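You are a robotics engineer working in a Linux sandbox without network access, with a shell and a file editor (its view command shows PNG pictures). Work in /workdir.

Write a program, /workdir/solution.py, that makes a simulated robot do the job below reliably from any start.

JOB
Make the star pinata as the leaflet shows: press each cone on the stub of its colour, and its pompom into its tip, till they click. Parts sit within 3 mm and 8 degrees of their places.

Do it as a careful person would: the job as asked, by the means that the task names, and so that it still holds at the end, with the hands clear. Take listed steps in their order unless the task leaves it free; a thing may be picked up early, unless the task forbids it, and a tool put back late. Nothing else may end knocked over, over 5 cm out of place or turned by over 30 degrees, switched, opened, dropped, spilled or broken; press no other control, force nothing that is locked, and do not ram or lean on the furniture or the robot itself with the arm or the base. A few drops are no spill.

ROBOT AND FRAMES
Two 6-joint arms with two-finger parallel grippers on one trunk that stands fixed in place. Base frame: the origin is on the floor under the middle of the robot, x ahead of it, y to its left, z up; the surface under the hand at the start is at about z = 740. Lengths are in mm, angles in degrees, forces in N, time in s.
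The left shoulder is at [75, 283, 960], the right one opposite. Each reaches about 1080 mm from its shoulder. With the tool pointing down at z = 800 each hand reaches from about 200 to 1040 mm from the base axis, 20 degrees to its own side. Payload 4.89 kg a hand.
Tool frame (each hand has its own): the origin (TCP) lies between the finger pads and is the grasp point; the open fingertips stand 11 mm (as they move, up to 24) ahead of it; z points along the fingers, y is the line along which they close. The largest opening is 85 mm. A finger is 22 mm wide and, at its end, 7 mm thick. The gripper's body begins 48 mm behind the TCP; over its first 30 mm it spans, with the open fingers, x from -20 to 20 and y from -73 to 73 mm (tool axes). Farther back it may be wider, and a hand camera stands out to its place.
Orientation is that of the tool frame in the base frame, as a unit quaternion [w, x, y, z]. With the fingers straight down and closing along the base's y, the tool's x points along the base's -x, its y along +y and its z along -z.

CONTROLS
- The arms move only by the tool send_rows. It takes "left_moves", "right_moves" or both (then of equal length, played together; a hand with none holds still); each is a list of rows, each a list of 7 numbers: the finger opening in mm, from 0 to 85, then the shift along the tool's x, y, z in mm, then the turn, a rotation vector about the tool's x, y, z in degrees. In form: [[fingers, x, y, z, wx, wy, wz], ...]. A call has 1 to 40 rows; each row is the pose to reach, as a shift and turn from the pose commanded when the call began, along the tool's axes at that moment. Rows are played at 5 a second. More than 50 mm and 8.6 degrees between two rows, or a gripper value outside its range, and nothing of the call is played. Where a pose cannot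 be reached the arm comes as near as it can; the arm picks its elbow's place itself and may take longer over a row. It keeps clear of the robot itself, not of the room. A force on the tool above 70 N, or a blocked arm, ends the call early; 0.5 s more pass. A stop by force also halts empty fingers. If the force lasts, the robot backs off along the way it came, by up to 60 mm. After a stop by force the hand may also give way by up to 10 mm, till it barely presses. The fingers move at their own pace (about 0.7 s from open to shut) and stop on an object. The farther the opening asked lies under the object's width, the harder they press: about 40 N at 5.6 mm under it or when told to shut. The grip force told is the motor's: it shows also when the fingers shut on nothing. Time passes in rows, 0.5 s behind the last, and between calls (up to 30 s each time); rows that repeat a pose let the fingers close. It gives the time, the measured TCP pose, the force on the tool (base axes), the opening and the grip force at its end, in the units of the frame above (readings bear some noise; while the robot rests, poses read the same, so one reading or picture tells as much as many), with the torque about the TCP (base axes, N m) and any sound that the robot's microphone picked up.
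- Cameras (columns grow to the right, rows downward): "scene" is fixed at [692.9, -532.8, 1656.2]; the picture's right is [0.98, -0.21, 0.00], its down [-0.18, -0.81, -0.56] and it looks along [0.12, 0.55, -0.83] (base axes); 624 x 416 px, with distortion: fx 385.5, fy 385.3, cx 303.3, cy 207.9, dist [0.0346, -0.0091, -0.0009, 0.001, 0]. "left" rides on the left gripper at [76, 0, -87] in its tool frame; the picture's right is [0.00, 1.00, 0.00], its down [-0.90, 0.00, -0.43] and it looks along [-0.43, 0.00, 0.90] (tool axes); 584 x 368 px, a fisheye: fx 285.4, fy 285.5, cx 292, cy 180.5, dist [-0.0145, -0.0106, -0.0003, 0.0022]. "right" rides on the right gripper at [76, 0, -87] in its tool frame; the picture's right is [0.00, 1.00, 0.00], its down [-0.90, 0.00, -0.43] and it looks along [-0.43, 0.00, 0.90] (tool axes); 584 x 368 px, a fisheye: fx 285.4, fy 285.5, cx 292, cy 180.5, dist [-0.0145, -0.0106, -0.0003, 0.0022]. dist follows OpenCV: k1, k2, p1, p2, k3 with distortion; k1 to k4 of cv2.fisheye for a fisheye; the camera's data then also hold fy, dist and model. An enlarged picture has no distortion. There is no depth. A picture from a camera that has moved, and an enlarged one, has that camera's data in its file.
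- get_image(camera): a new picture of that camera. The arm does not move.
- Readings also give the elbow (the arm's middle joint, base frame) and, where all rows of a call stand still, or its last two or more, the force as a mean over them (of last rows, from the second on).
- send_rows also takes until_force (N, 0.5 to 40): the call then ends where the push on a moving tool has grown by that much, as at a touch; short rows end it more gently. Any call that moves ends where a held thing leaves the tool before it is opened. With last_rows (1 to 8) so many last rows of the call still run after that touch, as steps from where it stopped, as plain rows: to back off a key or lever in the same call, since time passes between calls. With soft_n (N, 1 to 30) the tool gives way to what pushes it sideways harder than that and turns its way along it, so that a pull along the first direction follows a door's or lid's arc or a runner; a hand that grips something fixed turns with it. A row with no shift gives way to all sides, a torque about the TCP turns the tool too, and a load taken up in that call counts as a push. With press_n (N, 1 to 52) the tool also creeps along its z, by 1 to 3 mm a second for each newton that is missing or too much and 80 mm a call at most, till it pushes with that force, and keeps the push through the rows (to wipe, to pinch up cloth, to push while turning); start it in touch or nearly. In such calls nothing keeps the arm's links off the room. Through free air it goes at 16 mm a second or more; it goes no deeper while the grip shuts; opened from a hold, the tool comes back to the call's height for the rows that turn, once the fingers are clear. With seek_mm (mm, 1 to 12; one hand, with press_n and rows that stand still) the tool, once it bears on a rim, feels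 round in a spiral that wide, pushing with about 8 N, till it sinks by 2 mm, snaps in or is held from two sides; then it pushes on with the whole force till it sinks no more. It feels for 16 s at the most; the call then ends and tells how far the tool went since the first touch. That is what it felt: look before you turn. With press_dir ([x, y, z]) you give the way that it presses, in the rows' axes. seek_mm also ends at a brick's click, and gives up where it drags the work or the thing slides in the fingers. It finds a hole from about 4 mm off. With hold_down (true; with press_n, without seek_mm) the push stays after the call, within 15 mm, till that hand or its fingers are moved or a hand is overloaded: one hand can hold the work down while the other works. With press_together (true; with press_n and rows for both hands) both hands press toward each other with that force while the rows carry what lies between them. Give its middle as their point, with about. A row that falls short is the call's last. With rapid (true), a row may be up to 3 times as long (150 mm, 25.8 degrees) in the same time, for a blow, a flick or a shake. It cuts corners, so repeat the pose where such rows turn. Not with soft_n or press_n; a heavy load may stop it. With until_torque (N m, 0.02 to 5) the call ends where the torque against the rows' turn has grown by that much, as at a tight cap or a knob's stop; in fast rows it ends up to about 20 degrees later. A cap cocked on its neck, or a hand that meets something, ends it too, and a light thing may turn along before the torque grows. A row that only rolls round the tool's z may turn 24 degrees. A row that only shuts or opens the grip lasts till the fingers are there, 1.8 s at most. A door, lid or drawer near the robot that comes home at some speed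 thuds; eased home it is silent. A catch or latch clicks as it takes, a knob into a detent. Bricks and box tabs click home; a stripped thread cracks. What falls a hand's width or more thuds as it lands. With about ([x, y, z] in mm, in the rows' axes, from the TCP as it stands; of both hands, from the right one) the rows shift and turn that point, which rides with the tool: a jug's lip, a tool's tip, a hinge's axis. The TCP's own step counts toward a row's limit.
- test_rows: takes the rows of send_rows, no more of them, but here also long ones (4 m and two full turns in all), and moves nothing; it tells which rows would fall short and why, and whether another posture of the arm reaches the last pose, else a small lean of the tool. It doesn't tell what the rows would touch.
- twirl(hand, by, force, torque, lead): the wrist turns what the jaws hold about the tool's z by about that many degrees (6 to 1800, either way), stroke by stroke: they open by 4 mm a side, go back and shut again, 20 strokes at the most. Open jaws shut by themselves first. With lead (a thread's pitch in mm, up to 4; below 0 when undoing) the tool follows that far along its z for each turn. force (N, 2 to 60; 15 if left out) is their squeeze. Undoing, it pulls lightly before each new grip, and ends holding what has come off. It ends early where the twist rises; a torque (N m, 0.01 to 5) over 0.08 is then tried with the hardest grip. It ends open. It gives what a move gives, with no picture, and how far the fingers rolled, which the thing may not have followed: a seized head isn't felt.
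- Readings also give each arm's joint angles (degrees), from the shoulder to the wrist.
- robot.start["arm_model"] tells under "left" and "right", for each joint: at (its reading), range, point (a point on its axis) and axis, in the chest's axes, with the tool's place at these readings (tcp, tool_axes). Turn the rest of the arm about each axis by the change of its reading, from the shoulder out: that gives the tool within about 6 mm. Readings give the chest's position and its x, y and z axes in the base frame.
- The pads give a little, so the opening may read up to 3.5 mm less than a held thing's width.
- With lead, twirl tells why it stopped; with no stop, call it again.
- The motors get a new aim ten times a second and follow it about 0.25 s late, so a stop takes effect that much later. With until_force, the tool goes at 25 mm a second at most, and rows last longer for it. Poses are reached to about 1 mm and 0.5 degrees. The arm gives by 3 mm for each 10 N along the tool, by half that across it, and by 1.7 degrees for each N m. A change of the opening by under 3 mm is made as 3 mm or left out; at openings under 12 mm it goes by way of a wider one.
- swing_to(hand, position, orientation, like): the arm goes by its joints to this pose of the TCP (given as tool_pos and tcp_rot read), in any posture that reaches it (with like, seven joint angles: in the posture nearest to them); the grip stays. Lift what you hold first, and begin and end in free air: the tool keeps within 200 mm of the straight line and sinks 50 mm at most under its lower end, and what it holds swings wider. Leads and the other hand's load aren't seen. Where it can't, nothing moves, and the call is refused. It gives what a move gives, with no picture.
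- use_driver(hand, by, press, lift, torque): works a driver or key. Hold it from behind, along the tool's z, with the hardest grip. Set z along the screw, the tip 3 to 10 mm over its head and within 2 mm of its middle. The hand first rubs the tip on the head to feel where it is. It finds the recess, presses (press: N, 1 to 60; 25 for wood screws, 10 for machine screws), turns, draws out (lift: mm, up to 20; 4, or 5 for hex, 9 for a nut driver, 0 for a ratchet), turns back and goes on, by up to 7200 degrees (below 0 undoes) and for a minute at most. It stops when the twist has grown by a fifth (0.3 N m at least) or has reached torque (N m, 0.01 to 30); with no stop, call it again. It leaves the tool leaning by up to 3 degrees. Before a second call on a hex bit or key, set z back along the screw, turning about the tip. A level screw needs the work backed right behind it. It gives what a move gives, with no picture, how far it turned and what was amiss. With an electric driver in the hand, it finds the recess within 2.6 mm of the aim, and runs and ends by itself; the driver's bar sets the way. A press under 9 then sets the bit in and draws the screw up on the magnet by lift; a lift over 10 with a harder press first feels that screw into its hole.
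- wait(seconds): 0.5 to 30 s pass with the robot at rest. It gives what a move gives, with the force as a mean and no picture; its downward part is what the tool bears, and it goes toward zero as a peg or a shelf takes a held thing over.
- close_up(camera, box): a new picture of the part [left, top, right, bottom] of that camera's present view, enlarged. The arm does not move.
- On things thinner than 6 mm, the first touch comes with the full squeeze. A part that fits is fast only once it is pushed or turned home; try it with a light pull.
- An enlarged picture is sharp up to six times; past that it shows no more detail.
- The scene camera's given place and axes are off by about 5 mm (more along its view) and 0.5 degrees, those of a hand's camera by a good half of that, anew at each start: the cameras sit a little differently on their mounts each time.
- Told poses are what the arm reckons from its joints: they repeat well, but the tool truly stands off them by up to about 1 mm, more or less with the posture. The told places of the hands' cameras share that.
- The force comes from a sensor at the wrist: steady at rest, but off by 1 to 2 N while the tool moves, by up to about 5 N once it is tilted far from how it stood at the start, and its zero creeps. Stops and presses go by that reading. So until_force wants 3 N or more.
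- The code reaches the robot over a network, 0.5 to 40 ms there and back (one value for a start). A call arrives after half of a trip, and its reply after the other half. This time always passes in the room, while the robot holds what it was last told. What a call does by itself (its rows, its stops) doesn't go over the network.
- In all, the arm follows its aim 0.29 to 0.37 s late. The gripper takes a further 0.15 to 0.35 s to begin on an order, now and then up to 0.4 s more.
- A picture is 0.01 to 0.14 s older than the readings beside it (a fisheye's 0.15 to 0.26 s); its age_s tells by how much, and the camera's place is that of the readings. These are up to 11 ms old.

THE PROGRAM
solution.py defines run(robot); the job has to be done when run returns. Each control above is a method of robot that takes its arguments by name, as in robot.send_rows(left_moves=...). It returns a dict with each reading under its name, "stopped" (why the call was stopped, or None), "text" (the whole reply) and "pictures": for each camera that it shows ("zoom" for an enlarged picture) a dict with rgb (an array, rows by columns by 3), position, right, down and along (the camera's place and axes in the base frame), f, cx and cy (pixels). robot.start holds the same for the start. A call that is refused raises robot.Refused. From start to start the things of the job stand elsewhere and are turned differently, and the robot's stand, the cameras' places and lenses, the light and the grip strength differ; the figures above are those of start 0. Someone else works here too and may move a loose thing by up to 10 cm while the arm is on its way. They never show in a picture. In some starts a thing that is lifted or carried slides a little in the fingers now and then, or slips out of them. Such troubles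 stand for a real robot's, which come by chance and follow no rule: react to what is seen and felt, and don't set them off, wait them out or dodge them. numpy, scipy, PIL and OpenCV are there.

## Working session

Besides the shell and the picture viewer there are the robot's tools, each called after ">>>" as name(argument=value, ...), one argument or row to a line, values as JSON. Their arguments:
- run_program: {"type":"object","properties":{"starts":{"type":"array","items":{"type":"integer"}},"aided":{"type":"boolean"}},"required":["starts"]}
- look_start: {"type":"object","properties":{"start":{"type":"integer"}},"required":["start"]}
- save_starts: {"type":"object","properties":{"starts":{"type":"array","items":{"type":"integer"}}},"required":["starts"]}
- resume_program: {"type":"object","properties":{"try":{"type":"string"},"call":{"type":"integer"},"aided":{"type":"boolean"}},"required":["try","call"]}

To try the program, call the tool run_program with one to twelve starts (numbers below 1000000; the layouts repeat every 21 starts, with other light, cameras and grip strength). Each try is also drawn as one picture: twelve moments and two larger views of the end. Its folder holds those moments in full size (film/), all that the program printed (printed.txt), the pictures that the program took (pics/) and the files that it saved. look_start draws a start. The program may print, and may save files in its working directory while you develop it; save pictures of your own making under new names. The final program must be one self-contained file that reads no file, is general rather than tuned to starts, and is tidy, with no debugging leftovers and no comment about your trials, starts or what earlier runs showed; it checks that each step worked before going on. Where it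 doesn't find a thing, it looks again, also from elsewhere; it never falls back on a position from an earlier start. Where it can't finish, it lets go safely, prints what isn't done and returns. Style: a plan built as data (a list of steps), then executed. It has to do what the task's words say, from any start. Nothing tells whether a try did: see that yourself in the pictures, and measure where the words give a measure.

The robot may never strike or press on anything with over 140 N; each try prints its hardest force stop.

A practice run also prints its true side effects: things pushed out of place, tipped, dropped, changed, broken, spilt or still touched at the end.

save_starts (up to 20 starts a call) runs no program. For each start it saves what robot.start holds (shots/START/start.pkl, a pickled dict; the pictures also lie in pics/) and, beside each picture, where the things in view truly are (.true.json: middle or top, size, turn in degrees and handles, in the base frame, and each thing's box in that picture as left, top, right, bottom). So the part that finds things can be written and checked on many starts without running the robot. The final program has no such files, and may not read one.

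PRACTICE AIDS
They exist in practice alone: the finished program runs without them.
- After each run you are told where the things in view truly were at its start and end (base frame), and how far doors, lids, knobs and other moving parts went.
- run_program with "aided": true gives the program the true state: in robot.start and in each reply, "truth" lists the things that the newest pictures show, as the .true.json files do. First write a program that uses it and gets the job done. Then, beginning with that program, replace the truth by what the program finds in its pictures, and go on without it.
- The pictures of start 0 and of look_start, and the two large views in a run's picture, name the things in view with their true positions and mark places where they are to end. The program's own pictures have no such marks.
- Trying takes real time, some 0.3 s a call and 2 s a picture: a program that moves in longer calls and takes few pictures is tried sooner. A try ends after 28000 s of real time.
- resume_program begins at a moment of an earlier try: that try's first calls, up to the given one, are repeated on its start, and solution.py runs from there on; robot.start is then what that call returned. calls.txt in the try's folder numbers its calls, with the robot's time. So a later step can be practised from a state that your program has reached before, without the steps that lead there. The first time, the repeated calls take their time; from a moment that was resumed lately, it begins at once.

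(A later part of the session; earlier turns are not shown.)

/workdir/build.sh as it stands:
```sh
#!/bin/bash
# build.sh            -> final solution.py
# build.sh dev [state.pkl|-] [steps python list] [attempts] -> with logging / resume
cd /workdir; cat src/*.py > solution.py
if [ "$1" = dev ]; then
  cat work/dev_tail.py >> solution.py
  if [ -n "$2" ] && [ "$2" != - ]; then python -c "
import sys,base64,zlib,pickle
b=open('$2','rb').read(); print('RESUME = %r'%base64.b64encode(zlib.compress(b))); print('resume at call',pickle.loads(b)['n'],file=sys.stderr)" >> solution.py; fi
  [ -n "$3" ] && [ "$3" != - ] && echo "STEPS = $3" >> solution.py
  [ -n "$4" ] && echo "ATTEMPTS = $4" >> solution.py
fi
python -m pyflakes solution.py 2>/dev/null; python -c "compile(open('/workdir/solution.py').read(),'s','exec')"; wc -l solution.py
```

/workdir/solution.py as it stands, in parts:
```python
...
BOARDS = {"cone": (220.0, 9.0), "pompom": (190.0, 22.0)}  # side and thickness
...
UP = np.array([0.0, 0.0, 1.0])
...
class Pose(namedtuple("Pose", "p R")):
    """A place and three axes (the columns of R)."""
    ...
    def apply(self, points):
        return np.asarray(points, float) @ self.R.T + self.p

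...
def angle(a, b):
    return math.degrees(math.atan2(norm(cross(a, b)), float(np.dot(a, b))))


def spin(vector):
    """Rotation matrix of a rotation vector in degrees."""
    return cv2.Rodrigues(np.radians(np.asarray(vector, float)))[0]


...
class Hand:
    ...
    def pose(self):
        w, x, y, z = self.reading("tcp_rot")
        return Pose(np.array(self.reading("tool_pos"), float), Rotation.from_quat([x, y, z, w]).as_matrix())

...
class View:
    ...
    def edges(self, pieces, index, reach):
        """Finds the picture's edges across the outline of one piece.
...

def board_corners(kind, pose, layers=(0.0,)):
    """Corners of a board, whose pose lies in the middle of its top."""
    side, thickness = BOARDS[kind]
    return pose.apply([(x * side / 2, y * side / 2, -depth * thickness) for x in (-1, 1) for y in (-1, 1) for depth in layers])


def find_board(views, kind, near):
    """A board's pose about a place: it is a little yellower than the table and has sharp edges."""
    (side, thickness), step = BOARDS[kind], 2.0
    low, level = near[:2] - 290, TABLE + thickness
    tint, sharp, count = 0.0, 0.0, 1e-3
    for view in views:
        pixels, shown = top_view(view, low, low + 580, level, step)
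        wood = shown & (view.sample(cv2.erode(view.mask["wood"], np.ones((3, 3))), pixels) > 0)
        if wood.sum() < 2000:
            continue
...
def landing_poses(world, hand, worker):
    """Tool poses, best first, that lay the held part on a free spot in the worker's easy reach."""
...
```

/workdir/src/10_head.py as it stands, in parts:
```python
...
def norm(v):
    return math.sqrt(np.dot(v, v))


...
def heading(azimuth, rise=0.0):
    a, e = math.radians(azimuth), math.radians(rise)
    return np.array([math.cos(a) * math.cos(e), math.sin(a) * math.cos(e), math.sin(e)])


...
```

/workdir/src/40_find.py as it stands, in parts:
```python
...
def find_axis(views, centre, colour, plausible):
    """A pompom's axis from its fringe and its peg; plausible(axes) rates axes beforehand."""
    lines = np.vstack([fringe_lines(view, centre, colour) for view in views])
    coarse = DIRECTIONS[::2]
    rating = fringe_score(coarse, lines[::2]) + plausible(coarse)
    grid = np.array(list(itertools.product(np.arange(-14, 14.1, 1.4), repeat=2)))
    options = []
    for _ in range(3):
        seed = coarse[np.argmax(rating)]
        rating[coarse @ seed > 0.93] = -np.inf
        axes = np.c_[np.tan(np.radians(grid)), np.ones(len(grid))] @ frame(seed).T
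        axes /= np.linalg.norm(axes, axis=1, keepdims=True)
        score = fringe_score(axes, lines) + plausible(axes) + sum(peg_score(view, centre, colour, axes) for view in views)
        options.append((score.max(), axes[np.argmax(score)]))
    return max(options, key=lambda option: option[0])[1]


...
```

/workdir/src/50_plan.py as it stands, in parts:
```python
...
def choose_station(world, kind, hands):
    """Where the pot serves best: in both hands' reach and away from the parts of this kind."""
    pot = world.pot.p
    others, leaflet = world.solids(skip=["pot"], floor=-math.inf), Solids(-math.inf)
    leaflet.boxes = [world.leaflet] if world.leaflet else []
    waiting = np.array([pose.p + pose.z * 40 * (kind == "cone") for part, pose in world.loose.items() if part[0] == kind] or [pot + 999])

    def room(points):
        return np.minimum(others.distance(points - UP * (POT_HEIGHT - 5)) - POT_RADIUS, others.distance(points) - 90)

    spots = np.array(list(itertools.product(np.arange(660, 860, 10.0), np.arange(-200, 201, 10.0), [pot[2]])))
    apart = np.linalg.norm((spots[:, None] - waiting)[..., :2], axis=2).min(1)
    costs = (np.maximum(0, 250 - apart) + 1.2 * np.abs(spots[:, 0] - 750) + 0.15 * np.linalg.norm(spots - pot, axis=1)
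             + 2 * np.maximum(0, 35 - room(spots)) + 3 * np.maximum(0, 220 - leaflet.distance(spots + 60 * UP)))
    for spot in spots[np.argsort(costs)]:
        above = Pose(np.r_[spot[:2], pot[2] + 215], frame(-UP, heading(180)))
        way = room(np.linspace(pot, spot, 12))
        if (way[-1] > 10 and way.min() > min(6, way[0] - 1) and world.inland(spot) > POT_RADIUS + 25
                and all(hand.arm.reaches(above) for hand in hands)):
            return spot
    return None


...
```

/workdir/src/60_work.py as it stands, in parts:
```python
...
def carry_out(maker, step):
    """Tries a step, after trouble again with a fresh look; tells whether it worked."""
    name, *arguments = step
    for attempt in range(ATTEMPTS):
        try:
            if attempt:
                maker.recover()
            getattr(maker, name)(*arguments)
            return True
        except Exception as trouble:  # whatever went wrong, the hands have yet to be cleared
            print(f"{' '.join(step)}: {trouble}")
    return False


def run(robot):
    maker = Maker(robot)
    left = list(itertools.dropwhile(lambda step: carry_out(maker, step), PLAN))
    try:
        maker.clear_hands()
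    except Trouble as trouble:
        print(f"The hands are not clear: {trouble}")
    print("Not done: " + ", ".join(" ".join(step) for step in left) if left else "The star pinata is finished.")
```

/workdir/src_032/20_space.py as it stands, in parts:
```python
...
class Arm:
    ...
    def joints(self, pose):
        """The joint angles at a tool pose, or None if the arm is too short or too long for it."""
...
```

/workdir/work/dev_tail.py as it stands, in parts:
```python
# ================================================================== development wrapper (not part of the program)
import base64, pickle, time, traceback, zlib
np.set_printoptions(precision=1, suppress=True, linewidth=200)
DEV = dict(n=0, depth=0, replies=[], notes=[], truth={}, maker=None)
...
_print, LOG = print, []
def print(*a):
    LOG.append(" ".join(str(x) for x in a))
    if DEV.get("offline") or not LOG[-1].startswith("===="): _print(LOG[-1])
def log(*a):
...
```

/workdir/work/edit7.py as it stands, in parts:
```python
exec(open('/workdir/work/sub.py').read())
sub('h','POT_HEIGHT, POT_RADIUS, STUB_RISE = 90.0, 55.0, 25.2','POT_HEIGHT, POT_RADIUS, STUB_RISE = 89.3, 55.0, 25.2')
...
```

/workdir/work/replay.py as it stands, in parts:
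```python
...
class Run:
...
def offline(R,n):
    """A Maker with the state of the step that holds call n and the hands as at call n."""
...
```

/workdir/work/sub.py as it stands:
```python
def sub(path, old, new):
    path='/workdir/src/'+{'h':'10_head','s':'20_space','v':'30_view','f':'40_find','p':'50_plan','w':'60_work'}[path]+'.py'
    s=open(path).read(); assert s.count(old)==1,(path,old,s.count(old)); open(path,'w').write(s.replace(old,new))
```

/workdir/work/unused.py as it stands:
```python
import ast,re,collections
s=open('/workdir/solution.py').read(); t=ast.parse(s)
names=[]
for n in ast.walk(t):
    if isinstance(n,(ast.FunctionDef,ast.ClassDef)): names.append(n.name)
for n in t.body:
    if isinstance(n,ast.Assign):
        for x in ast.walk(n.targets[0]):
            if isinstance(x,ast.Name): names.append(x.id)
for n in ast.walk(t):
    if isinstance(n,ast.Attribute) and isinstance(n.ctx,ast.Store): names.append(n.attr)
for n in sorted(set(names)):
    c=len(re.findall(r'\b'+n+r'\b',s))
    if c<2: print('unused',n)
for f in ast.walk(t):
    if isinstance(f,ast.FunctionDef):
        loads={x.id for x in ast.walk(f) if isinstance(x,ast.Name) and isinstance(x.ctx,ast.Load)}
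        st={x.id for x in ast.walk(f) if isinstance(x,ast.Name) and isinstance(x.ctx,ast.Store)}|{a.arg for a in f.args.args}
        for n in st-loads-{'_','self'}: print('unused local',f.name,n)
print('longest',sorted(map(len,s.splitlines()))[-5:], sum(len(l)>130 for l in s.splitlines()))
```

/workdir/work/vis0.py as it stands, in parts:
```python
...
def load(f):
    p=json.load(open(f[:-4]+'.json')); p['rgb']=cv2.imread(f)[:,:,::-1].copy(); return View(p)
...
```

```bash
cd /workdir; cat > /tmp/e2.py <<'E'
exec(open('work/sub.py').read())
sub('f','''def board_corners(kind, pose, layers=(0.0,)):
    """Corners of a board, whose pose lies in the middle of its top."""
    side, thickness = BOARDS[kind]
    return pose.apply([(x * side / 2, y * side / 2, -depth * thickness) for x in (-1, 1) for y in (-1, 1) for depth in layers])


''','')
sub('f','''    """A board's pose about a place: it is a little yellower than the table and has sharp edges."""''',
'''    """The pose of a board's top about a place: it is a little yellower than the table and has sharp edges."""''')
s=open('work/dev_tail.py').read()
s=s.replace('''    LOG.append(" ".join(str(x) for x in a))
    if DEV.get("offline") or''','''    if sys.exc_info()[0] not in (None, Trouble): a += ("BUG " + traceback.format_exc(),)
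    LOG.append(" ".join(str(x) for x in a))
    if DEV.get("offline") or''').replace("import base64, pickle,","import base64, sys, pickle,")
open('work/dev_tail.py','w').write(s)
E
python /tmp/e2.py; ./build.sh; python work/unused.py; awk 'length>130{print NR": "$0}' solution.py
cat > work/t42.py <<'E'
exec(open('/workdir/work/replay.py').read())
R=Run('032_start14'); rng=np.random.default_rng(0)
for n in (100,300,450,600):
    note=[x for k,m,x in R.notes if k=='world' and m>=n and any(x['loads'].values())][0]
    nn=[m for k,m,x in R.notes if x is note][0]
    m=offline(R,nn); side=[s for s,l in note['loads'].items() if l][0]; h=m.rig.hands[side]; part,load=note['loads'][side]
    m.world.loose=note['loose']; m.world.fitted=note['fitted']; h.opening=h.gap-4
    for turn in (0,30,-30,60,-60,120):
        pads=np.array([0,0,12.]); Rr=spin([0,turn,0]); h.load=(part,Pose(pads+Rr@(load.p-pads),Rr@load.R))
        t=time.time(); first=next(landing_poses(m.world,h,h),None)
        print(part,side,turn,None if first is None else (first.p.round(),round(angle(first.z,-UP))),round(time.time()-t,1))
E
python work/t42.py
```

```text
2129 solution.py
longest [132, 134, 137, 137, 140] 8
430:         shoulder, upper = self.base + self.upper_offset * across, self.upper * heading(azimuth, 30 if joints is None else 90 - joints[1])
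582:         moves = {hand.side + "_moves": [[hand.opening, *map(float, share * shift @ hand.pose.R), 0, 0, 0] for share in (*shares, 1)]
782:     """How well the first piece's colour fills its outline, but for its band, and ends with the body: 0 to 1, or None if unseen."""
1481:         for (order, (rise, middle)), azimuth, roll in itertools.product(enumerate(rests), range(-180, 180, 30), range(-90, 91, 15)):
1500:     waiting = np.array([pose.p + pose.z * 40 * (kind == "cone") for part, pose in world.loose.items() if part[0] == kind] or [pot + 999])
1561:     return [(abs(aside) / 150 + abs(rise - 58) / 60 + farther / 150 + (kind == "cone") * abs(heading(home + aside, rise) @ pose.z),
1626:         """Goes to the best place for a look at the target, off the poses reserved for the other hand; tells whether there was one."""
2078:             wishes = [(abs(rise - 62) / 20 + distance / 200, heading(home, rise), distance) for rise in (62, 50) for distance in (400, 340)]
('cone', 'green') left 0 (array([702., 557., 770.]), 25) 0.5
('cone', 'green') left 30 (array([706., 553., 787.]), 46) 0.4
('cone', 'green') left -30 (array([706., 553., 771.]), 5) 0.4
('cone', 'green') left 60 (array([697., 558., 790.]), 16) 0.5
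('cone', 'green') left -60 (array([710., 548., 769.]), 35) 0.4
('cone', 'green') left 120 (array([704., 567., 787.]), 44) 0.4
('pompom', 'orange') right 0 (array([ 740., -420.,  772.]), 0) 0.2
('pompom', 'orange') right 30 (array([ 737., -415.,  771.]), 30) 0.2
('pompom', 'orange') right -30 (array([ 743., -425.,  771.]), 30) 0.2
('pompom', 'orange') right 60 (array([ 738., -416.,  770.]), 36) 0.2
('pompom', 'orange') right -60 (array([ 741., -421.,  781.]), 24) 0.2
('pompom', 'orange') right 120 (array([ 740., -420.,  767.]), 0) 0.2
('pompom', 'purple') right 0 (array([ 741., -421.,  774.]), 2) 0.2
('pompom', 'purple') right 30 (array([ 736., -424.,  773.]), 28) 0.2
('pompom', 'purple') right -30 (array([ 746., -421.,  772.]), 32) 0.2
('pompom', 'purple') right 60 (array([ 737., -418.,  772.]), 34) 0.2
('pompom', 'purple') right -60 (array([ 737., -424.,  781.]), 25) 0.2
('pompom', 'purple') right 120 (array([ 740., -420.,  767.]), 0) 0.2Traceback (most recent call last):
  File "/workdir/work/t42.py", line 4, in <module>
    note=[x for k,m,x in R.notes if k=='world' and m>=n and any(x['loads'].values())][0]
         ~~~~~~~~~~~~~~~~~~~~~~~~~~~~~~~~~~~~~~~~~~~~~~~~~~~~~~~~~~~~~~~~~~~~~~~~~~~~^^^
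IndexError: list index out of range
```

```bash
cd /workdir; cat > /tmp/e3.py <<'E'
exec(open('work/sub.py').read())
sub('s','''        shoulder, upper = self.base + self.upper_offset * across, self.upper * heading(azimuth, 30 if joints is None else 90 - joints[1])
''','''        shoulder = self.base + self.upper_offset * across
        upper = self.upper * heading(azimuth, 30 if joints is None else 90 - joints[1])
''')
sub('s','''        moves = {hand.side + "_moves": [[hand.opening, *map(float, share * shift @ hand.pose.R), 0, 0, 0] for share in (*shares, 1)]
                 for hand, shift in shifts.items()}
''','''        moves = {hand.side + "_moves": [[hand.opening, *map(float, share * shift @ hand.pose.R), 0, 0, 0]
                                        for share in (*shares, 1)] for hand, shift in shifts.items()}
''')
sub('v','''    """How well the first piece's colour fills its outline, but for its band, and ends with the body: 0 to 1, or None if unseen."""''',
'''    """How well the first piece's colour fills its outline, but for its band, and ends there: 0 to 1; None if unseen."""''')
sub('p','''        for (order, (rise, middle)), azimuth, roll in itertools.product(enumerate(rests), range(-180, 180, 30), range(-90, 91, 15)):
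''','''        for (order, (rise, middle)), (azimuth, roll) in itertools.product(enumerate(rests), turns):
''')
sub('p','''    options = []

    def lowered(''','''    turns, options = list(itertools.product(range(-180, 180, 30), range(-90, 91, 15))), []

    def lowered(''')
sub('p','''    waiting = np.array([pose.p + pose.z * 40 * (kind == "cone") for part, pose in world.loose.items() if part[0] == kind] or [pot + 999])
''','''    waiting = [pose.p + pose.z * 40 * (kind == "cone") for part, pose in world.loose.items() if part[0] == kind]
''')
sub('p','''    apart = np.linalg.norm((spots[:, None] - waiting)[..., :2], axis=2).min(1)
''','''    apart = np.linalg.norm((spots[:, None] - np.reshape(waiting, (-1, 3)))[..., :2], axis=2).min(1, initial=math.inf)
''')
sub('p','''    return [(abs(aside) / 150 + abs(rise - 58) / 60 + farther / 150 + (kind == "cone") * abs(heading(home + aside, rise) @ pose.z),
             heading(home + aside, rise), nearest + farther)
            for aside in range(-90, 91, 30) for rise in (58, 75) for farther in (0, 70, 150)]''',
'''    ways = [(abs(aside) / 150 + abs(rise - 58) / 60, heading(home + aside, rise))
            for aside in range(-90, 91, 30) for rise in (58, 75)]
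    return [(cost + farther / 150 + (kind == "cone") * abs(way @ pose.z), way, nearest + farther)
            for cost, way in ways for farther in (0, 70, 150)]''')
sub('w','''"""Goes to the best place for a look at the target, off the poses reserved for the other hand; tells whether there was one."""''',
'''"""Goes to the best place for a look at the target, off the other hand's reserved poses; tells whether it did."""''')
sub('w','''            wishes = [(abs(rise - 62) / 20 + distance / 200, heading(home, rise), distance) for rise in (62, 50) for distance in (400, 340)]
''','''            wishes = [(abs(rise - 62) / 20 + distance / 200, heading(home, rise), distance)
                      for rise in (62, 50) for distance in (400, 340)]
''')
sub('w','''    except Trouble as trouble:
        print(f"The hands are not clear: {trouble}")''','''    except Exception as trouble:
        print(f"The hands are not clear: {trouble}")''')
E
python /tmp/e3.py; ./build.sh; python work/unused.py; python work/t42.py 2>&1 | head -4; head -30 work/t10.py
```

```text
2132 solution.py
longest [129, 129, 130, 130, 130] 0
('cone', 'green') left 0 (array([702., 557., 770.]), 25) 0.4
('cone', 'green') left 30 (array([706., 553., 787.]), 46) 0.4
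('cone', 'green') left -30 (array([706., 553., 771.]), 5) 0.4
('cone', 'green') left 60 (array([697., 558., 790.]), 16) 0.4
exec(open('/workdir/work/fake.py').read())
_fr=find_route
def find_route(h,g,o,s,m=15): return _fr(h,g,o,s,m)
for n in map(int,sys.argv[1:]):
    rig=Rig(FakeRobot(n)); W=true_world(n); H=rig.hands
    for h in H.values(): put(h,rest_pose(h),60)
    print('== start',n,W.pot.p[:2],'leaflet',W.leaflet is not None)
    for step in PLAN:
        t0=time.time()
        if step[0]=='station':
            spot=choose_station(W,step[1],H.values()); print('  station',spot)
            W.pot=Pose(spot,W.pot.R)
        if step[0]!='fit': continue
        part=step[1:]; pose=W.loose[part]
        w=H['left'] if pose.p[1]>W.pot.p[1] else H['right']; h=rig.other(w); side=w.arm.side
        put(w,rest_pose(w),57); put(h,rest_pose(h),57)
        if part[1]!=TOP: W.pot=pot_pose(*W.pot.p[:2],side*SERVING+60*RING.index(part[1]))
        g=choose_grasp(W,part,pose,w,True)
        msg=''
        if g:
            L=load_pose(g.tool,pose); 
            msg='cost %.1f %s lean %.0f flip %+.1f ahead %.1f off %.1f tilt %.0f open %.0f'%(g.cost,'direct' if g.direct else 'SHIFT',angle(-L.z,UP),L.z[0],L.p[2],L.p[0],angle(g.tool.z,-UP),g.opening)
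            r=find_route(w,g.tool.backed(APPROACH),g.opening,W.solids(hands=[h])); msg+=' route %s'%(len(r) if r else 'NONE')
            put(w,g.tool.shifted(LIFT*UP),g.width-2); w.load=(part,L); del W.loose[part]
            if g.direct:
                c,tool=setting_pose(W,part,L,w,g.width-2,1.0); seat=W.seat(part)
                out=tool.shifted(seat.z*(OVERLAP[part[0]]+14))
                r=find_route(w,out,g.width-2,W.solids(hands=[h]))
                msg+=' set %.1f turn %.0f route %s'%(c,azimuth_of(seat.R.T@tool.times(L).R[:,0]),len(r) if r else 'NONE')
                put(w,out); used=[]
```

```bash
cd /workdir; timeout 500 python work/t10.py 17 19 2>&1 | cut -c1-200; ./build.sh dev; rm -rf src_033; cp -r src src_033
```

```text
== start 17 [898. 178.] leaflet False
  station [750.   50.  829.3]
   con ora [903. 294. 765.] 101 cost 0.9 direct lean 76 flip +1.0 ahead 26.2 off -36.9 tilt 25 open 54 route 1 set 0.3 turn 10 route 1 | see0 az 205 rise 26 r1 back 2 | see0 az 205 rise 50 r1 back 2 1
   con blu [922. 467. 774.] 101 cost 2.9 direct lean 76 flip +1.0 ahead 26.2 off -36.9 tilt 27 open 48 route 1 set 0.3 turn 10 route 1 | see0 az 190 rise 38 r1 back 3 | see0 az 220 rise 38 r1 back 2 2
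   con gre [736. 475. 774.] 101 cost 1.1 direct lean 95 flip +1.0 ahead 8.7 off -37.9 tilt 6 open 54 route 1 set 0.6 turn -0 route 2 | see0 az 205 rise 26 r1 back 3 | see0 az 235 rise 38 r1 back 2 1.5
   con red [926. 526. 749.] 0 cost 1.4 direct lean 36 flip -0.6 ahead 42.7 off 22.3 tilt 36 open 54 route 1 set 0.8 turn 30 route 1 | see0 az 190 rise 38 r1 back 2 | see0 az 220 rise 38 r1 back 2 2.8s
   con pur [838. 468. 774.] 101 cost 1.0 direct lean 76 flip +1.0 ahead 26.2 off -36.9 tilt 25 open 54 route 1 set 0.3 turn 10 route 1 | see0 az 190 rise 38 r1 back 2 | see0 az 220 rise 38 r1 back 2 1
   con pin [883. 569. 774.] 101 cost 0.9 direct lean 76 flip +1.0 ahead 26.2 off -36.9 tilt 25 open 54 route 1 set 0.3 turn 10 route 1 | see0 az 190 rise 38 r1 back 2 | see0 az 220 rise 38 r1 back 2 1
   con yel [784. 363. 779.] 110 cost 1.9 direct lean 76 flip +1.0 ahead 21.2 off -36.9 tilt 35 open 54 route 1 set 1.2 turn 80 route 3 | see0 az 225 rise 26 r1 | see0 az 195 rise 26 r1 1.9s
  station [710.  130.  829.3]
   pom ora [785. -95. 774.] 0 cost 2.5 direct lean 14 flip -0.2 ahead 18.5 off 0.0 tilt 14 open 37 route 1 set 1.4 turn 110 route 1 | see0 az 190 rise 38 r1 back 2 | see0 az 190 rise 62 r1 back 2 6.3s
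   pom blu [ 964. -157.  752.] 66 cost 5.5 SHIFT lean 80 flip -0.7 ahead 20.0 off 0.0 tilt 17 open 37 route 1 landing (array([ 820. , -320. ,  754.5]), 66) 5.2s
   pom red [ 753. -287.  752.] 66 cost 1.4 direct lean 66 flip -0.9 ahead 15.5 off 0.0 tilt 0 open 37 route 1 set 0.3 turn 0 route 1 | see0 az 205 rise 26 r1 back 2 | see0 az 235 rise 26 r1 back 2 2.0
   pom pur [ 734. -228.  752.] 111 cost 6.8 SHIFT lean 95 flip -0.7 ahead 20.0 off 0.0 tilt 16 open 37 route 1 landing (array([ 760. , -320. ,  754.5]), 66) 3.7s
   pom pin [ 738. -169.  752.] 66 cost 1.5 direct lean 66 flip -0.9 ahead 15.5 off 0.0 tilt 0 open 37 route 1 set 0.3 turn 0 route 1 | see0 az 205 rise 26 r1 back 2 | see0 az 235 rise 26 r1 back 2 1.3
   pom gre [ 897. -284.  752.] 66 cost 2.8 direct lean 66 flip -0.9 ahead 19.0 off 4.5 tilt 0 open 37 route 1 set 0.4 turn -10 route 1 | see0 az 190 rise 26 r1 back 2 | see0 az 220 rise 26 r1 back 2 6
   pom yel [ 785. -160.  774.] 0 cost 1.7 direct lean 14 flip -0.2 ahead 18.5 off 0.0 tilt 14 open 37 route 1 set 0.6 turn 10 route 2 | see0 az 225 rise 14 r1 | see0 az 255 rise 26 r1 3.2s
== start 19 [856.  57.] leaflet False
  station [750.  -60.  829.3]
   con ora [909. 158. 761.] 84 cost 0.6 direct lean 85 flip +1.0 ahead 15.3 off -37.9 tilt 1 open 54 route 1 set 0.4 turn 0 route 1 | see0 az 190 rise 14 r1 back 3 | see0 az 205 rise 38 r1 back 3 1.1s
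   con blu [822. 345. 774.] 101 cost 4.1 SHIFT lean 105 flip +1.0 ahead 10.4 off -13.5 tilt 4 open 59 route 1 landing (array([807.75, 484.38, 765.64]), 101) 1.6s
   con gre [783. 394. 749.] 0 cost 1.4 direct lean 36 flip -0.6 ahead 42.7 off 22.3 tilt 36 open 54 route 1 set 0.9 turn 30 route 2 | see0 az 190 rise 38 r1 back 2 | see0 az 190 rise 14 r1 back 2 3.7s
   con red [772. 311. 779.] 111 cost 0.7 direct lean 76 flip +1.0 ahead 21.2 off -36.9 tilt 35 open 54 route 1 set 0.3 turn 10 route 1 | see0 az 190 rise 38 r1 back 2 | see0 az 220 rise 38 r1 back 2 0
   con pur [965. 317. 774.] 101 cost 0.9 direct lean 76 flip +1.0 ahead 26.2 off -36.9 tilt 25 open 54 route 1 set 0.3 turn 10 route 1 | see0 az 190 rise 38 r1 back 2 | see0 az 220 rise 38 r1 back 2 1
   con pin [930. 544. 764.] 100 cost 0.9 direct lean 76 flip +1.0 ahead 26.2 off -36.9 tilt 24 open 54 route 1 set 0.3 turn 10 route 1 | see0 az 190 rise 38 r1 back 2 | see0 az 220 rise 38 r1 back 2 1
   con yel [741. 174. 764.] 100 cost 2.3 direct lean 76 flip +1.0 ahead 26.2 off -36.9 tilt 24 open 54 route 1 set 1.7 turn 140 route 2 | see0 az 225 rise 26 r1 | see0 az 255 rise 26 r1 2.3s
  station [750.   10.  829.3]
   pom ora [ 785. -245.  774.] 0 cost 2.5 direct lean 14 flip -0.2 ahead 18.5 off -0.0 tilt 14 open 37 route 1 set 1.5 turn 0 route 1 | see0 az 190 rise 38 r1 back 2 | see0 az 190 rise 14 r1 back 2 6.
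   pom blu [ 915. -245.  774.] 0 cost 2.5 direct lean 14 flip -0.2 ahead 18.5 off 0.0 tilt 14 open 37 route 1 set 1.5 turn -0 route 1 | see0 az 190 rise 38 r1 back 2 | see0 az 190 rise 14 r1 back 2 5.
   pom red [ 714. -244.  752.] 66 cost 0.7 direct lean 66 flip -0.9 ahead 18.5 off 0.0 tilt 0 open 37 route 1 set 0.3 turn 0 route 2 | see0 az 205 rise 26 r1 back 2 | see0 az 235 rise 26 r1 back 2 1.3
   pom pur [ 810. -430.  752.] 86 cost 3.4 direct lean 80 flip -1.0 ahead 19.0 off 4.5 tilt 6 open 37 route 1 set 0.5 turn -10 route 1 | see0 az 205 rise 26 r1 back 2 | see0 az 235 rise 26 r1 back 2 6
   pom pin [ 907. -422.  752.] 66 cost 5.6 SHIFT lean 66 flip +0.5 ahead 19.0 off 4.5 tilt 0 open 37 route 1 landing (array([ 820. , -480. ,  754.5]), 66) 5.6s
   pom gre [ 755. -423.  752.] 66 cost 4.0 SHIFT lean 66 flip -0.6 ahead 18.5 off 0.0 tilt 0 open 37 route 1 landing (array([ 780. , -480. ,  754.5]), 66) 6.8s
   pom yel [ 962. -366.  752.] 66 cost 5.0 direct lean 53 flip -0.8 ahead 19.0 off -4.5 tilt 16 open 33 route 1 set 0.8 turn 50 route 2 | see0 az 225 rise 26 r1 | see0 az 255 rise 26 r1 6.3s
2327 solution.py
```

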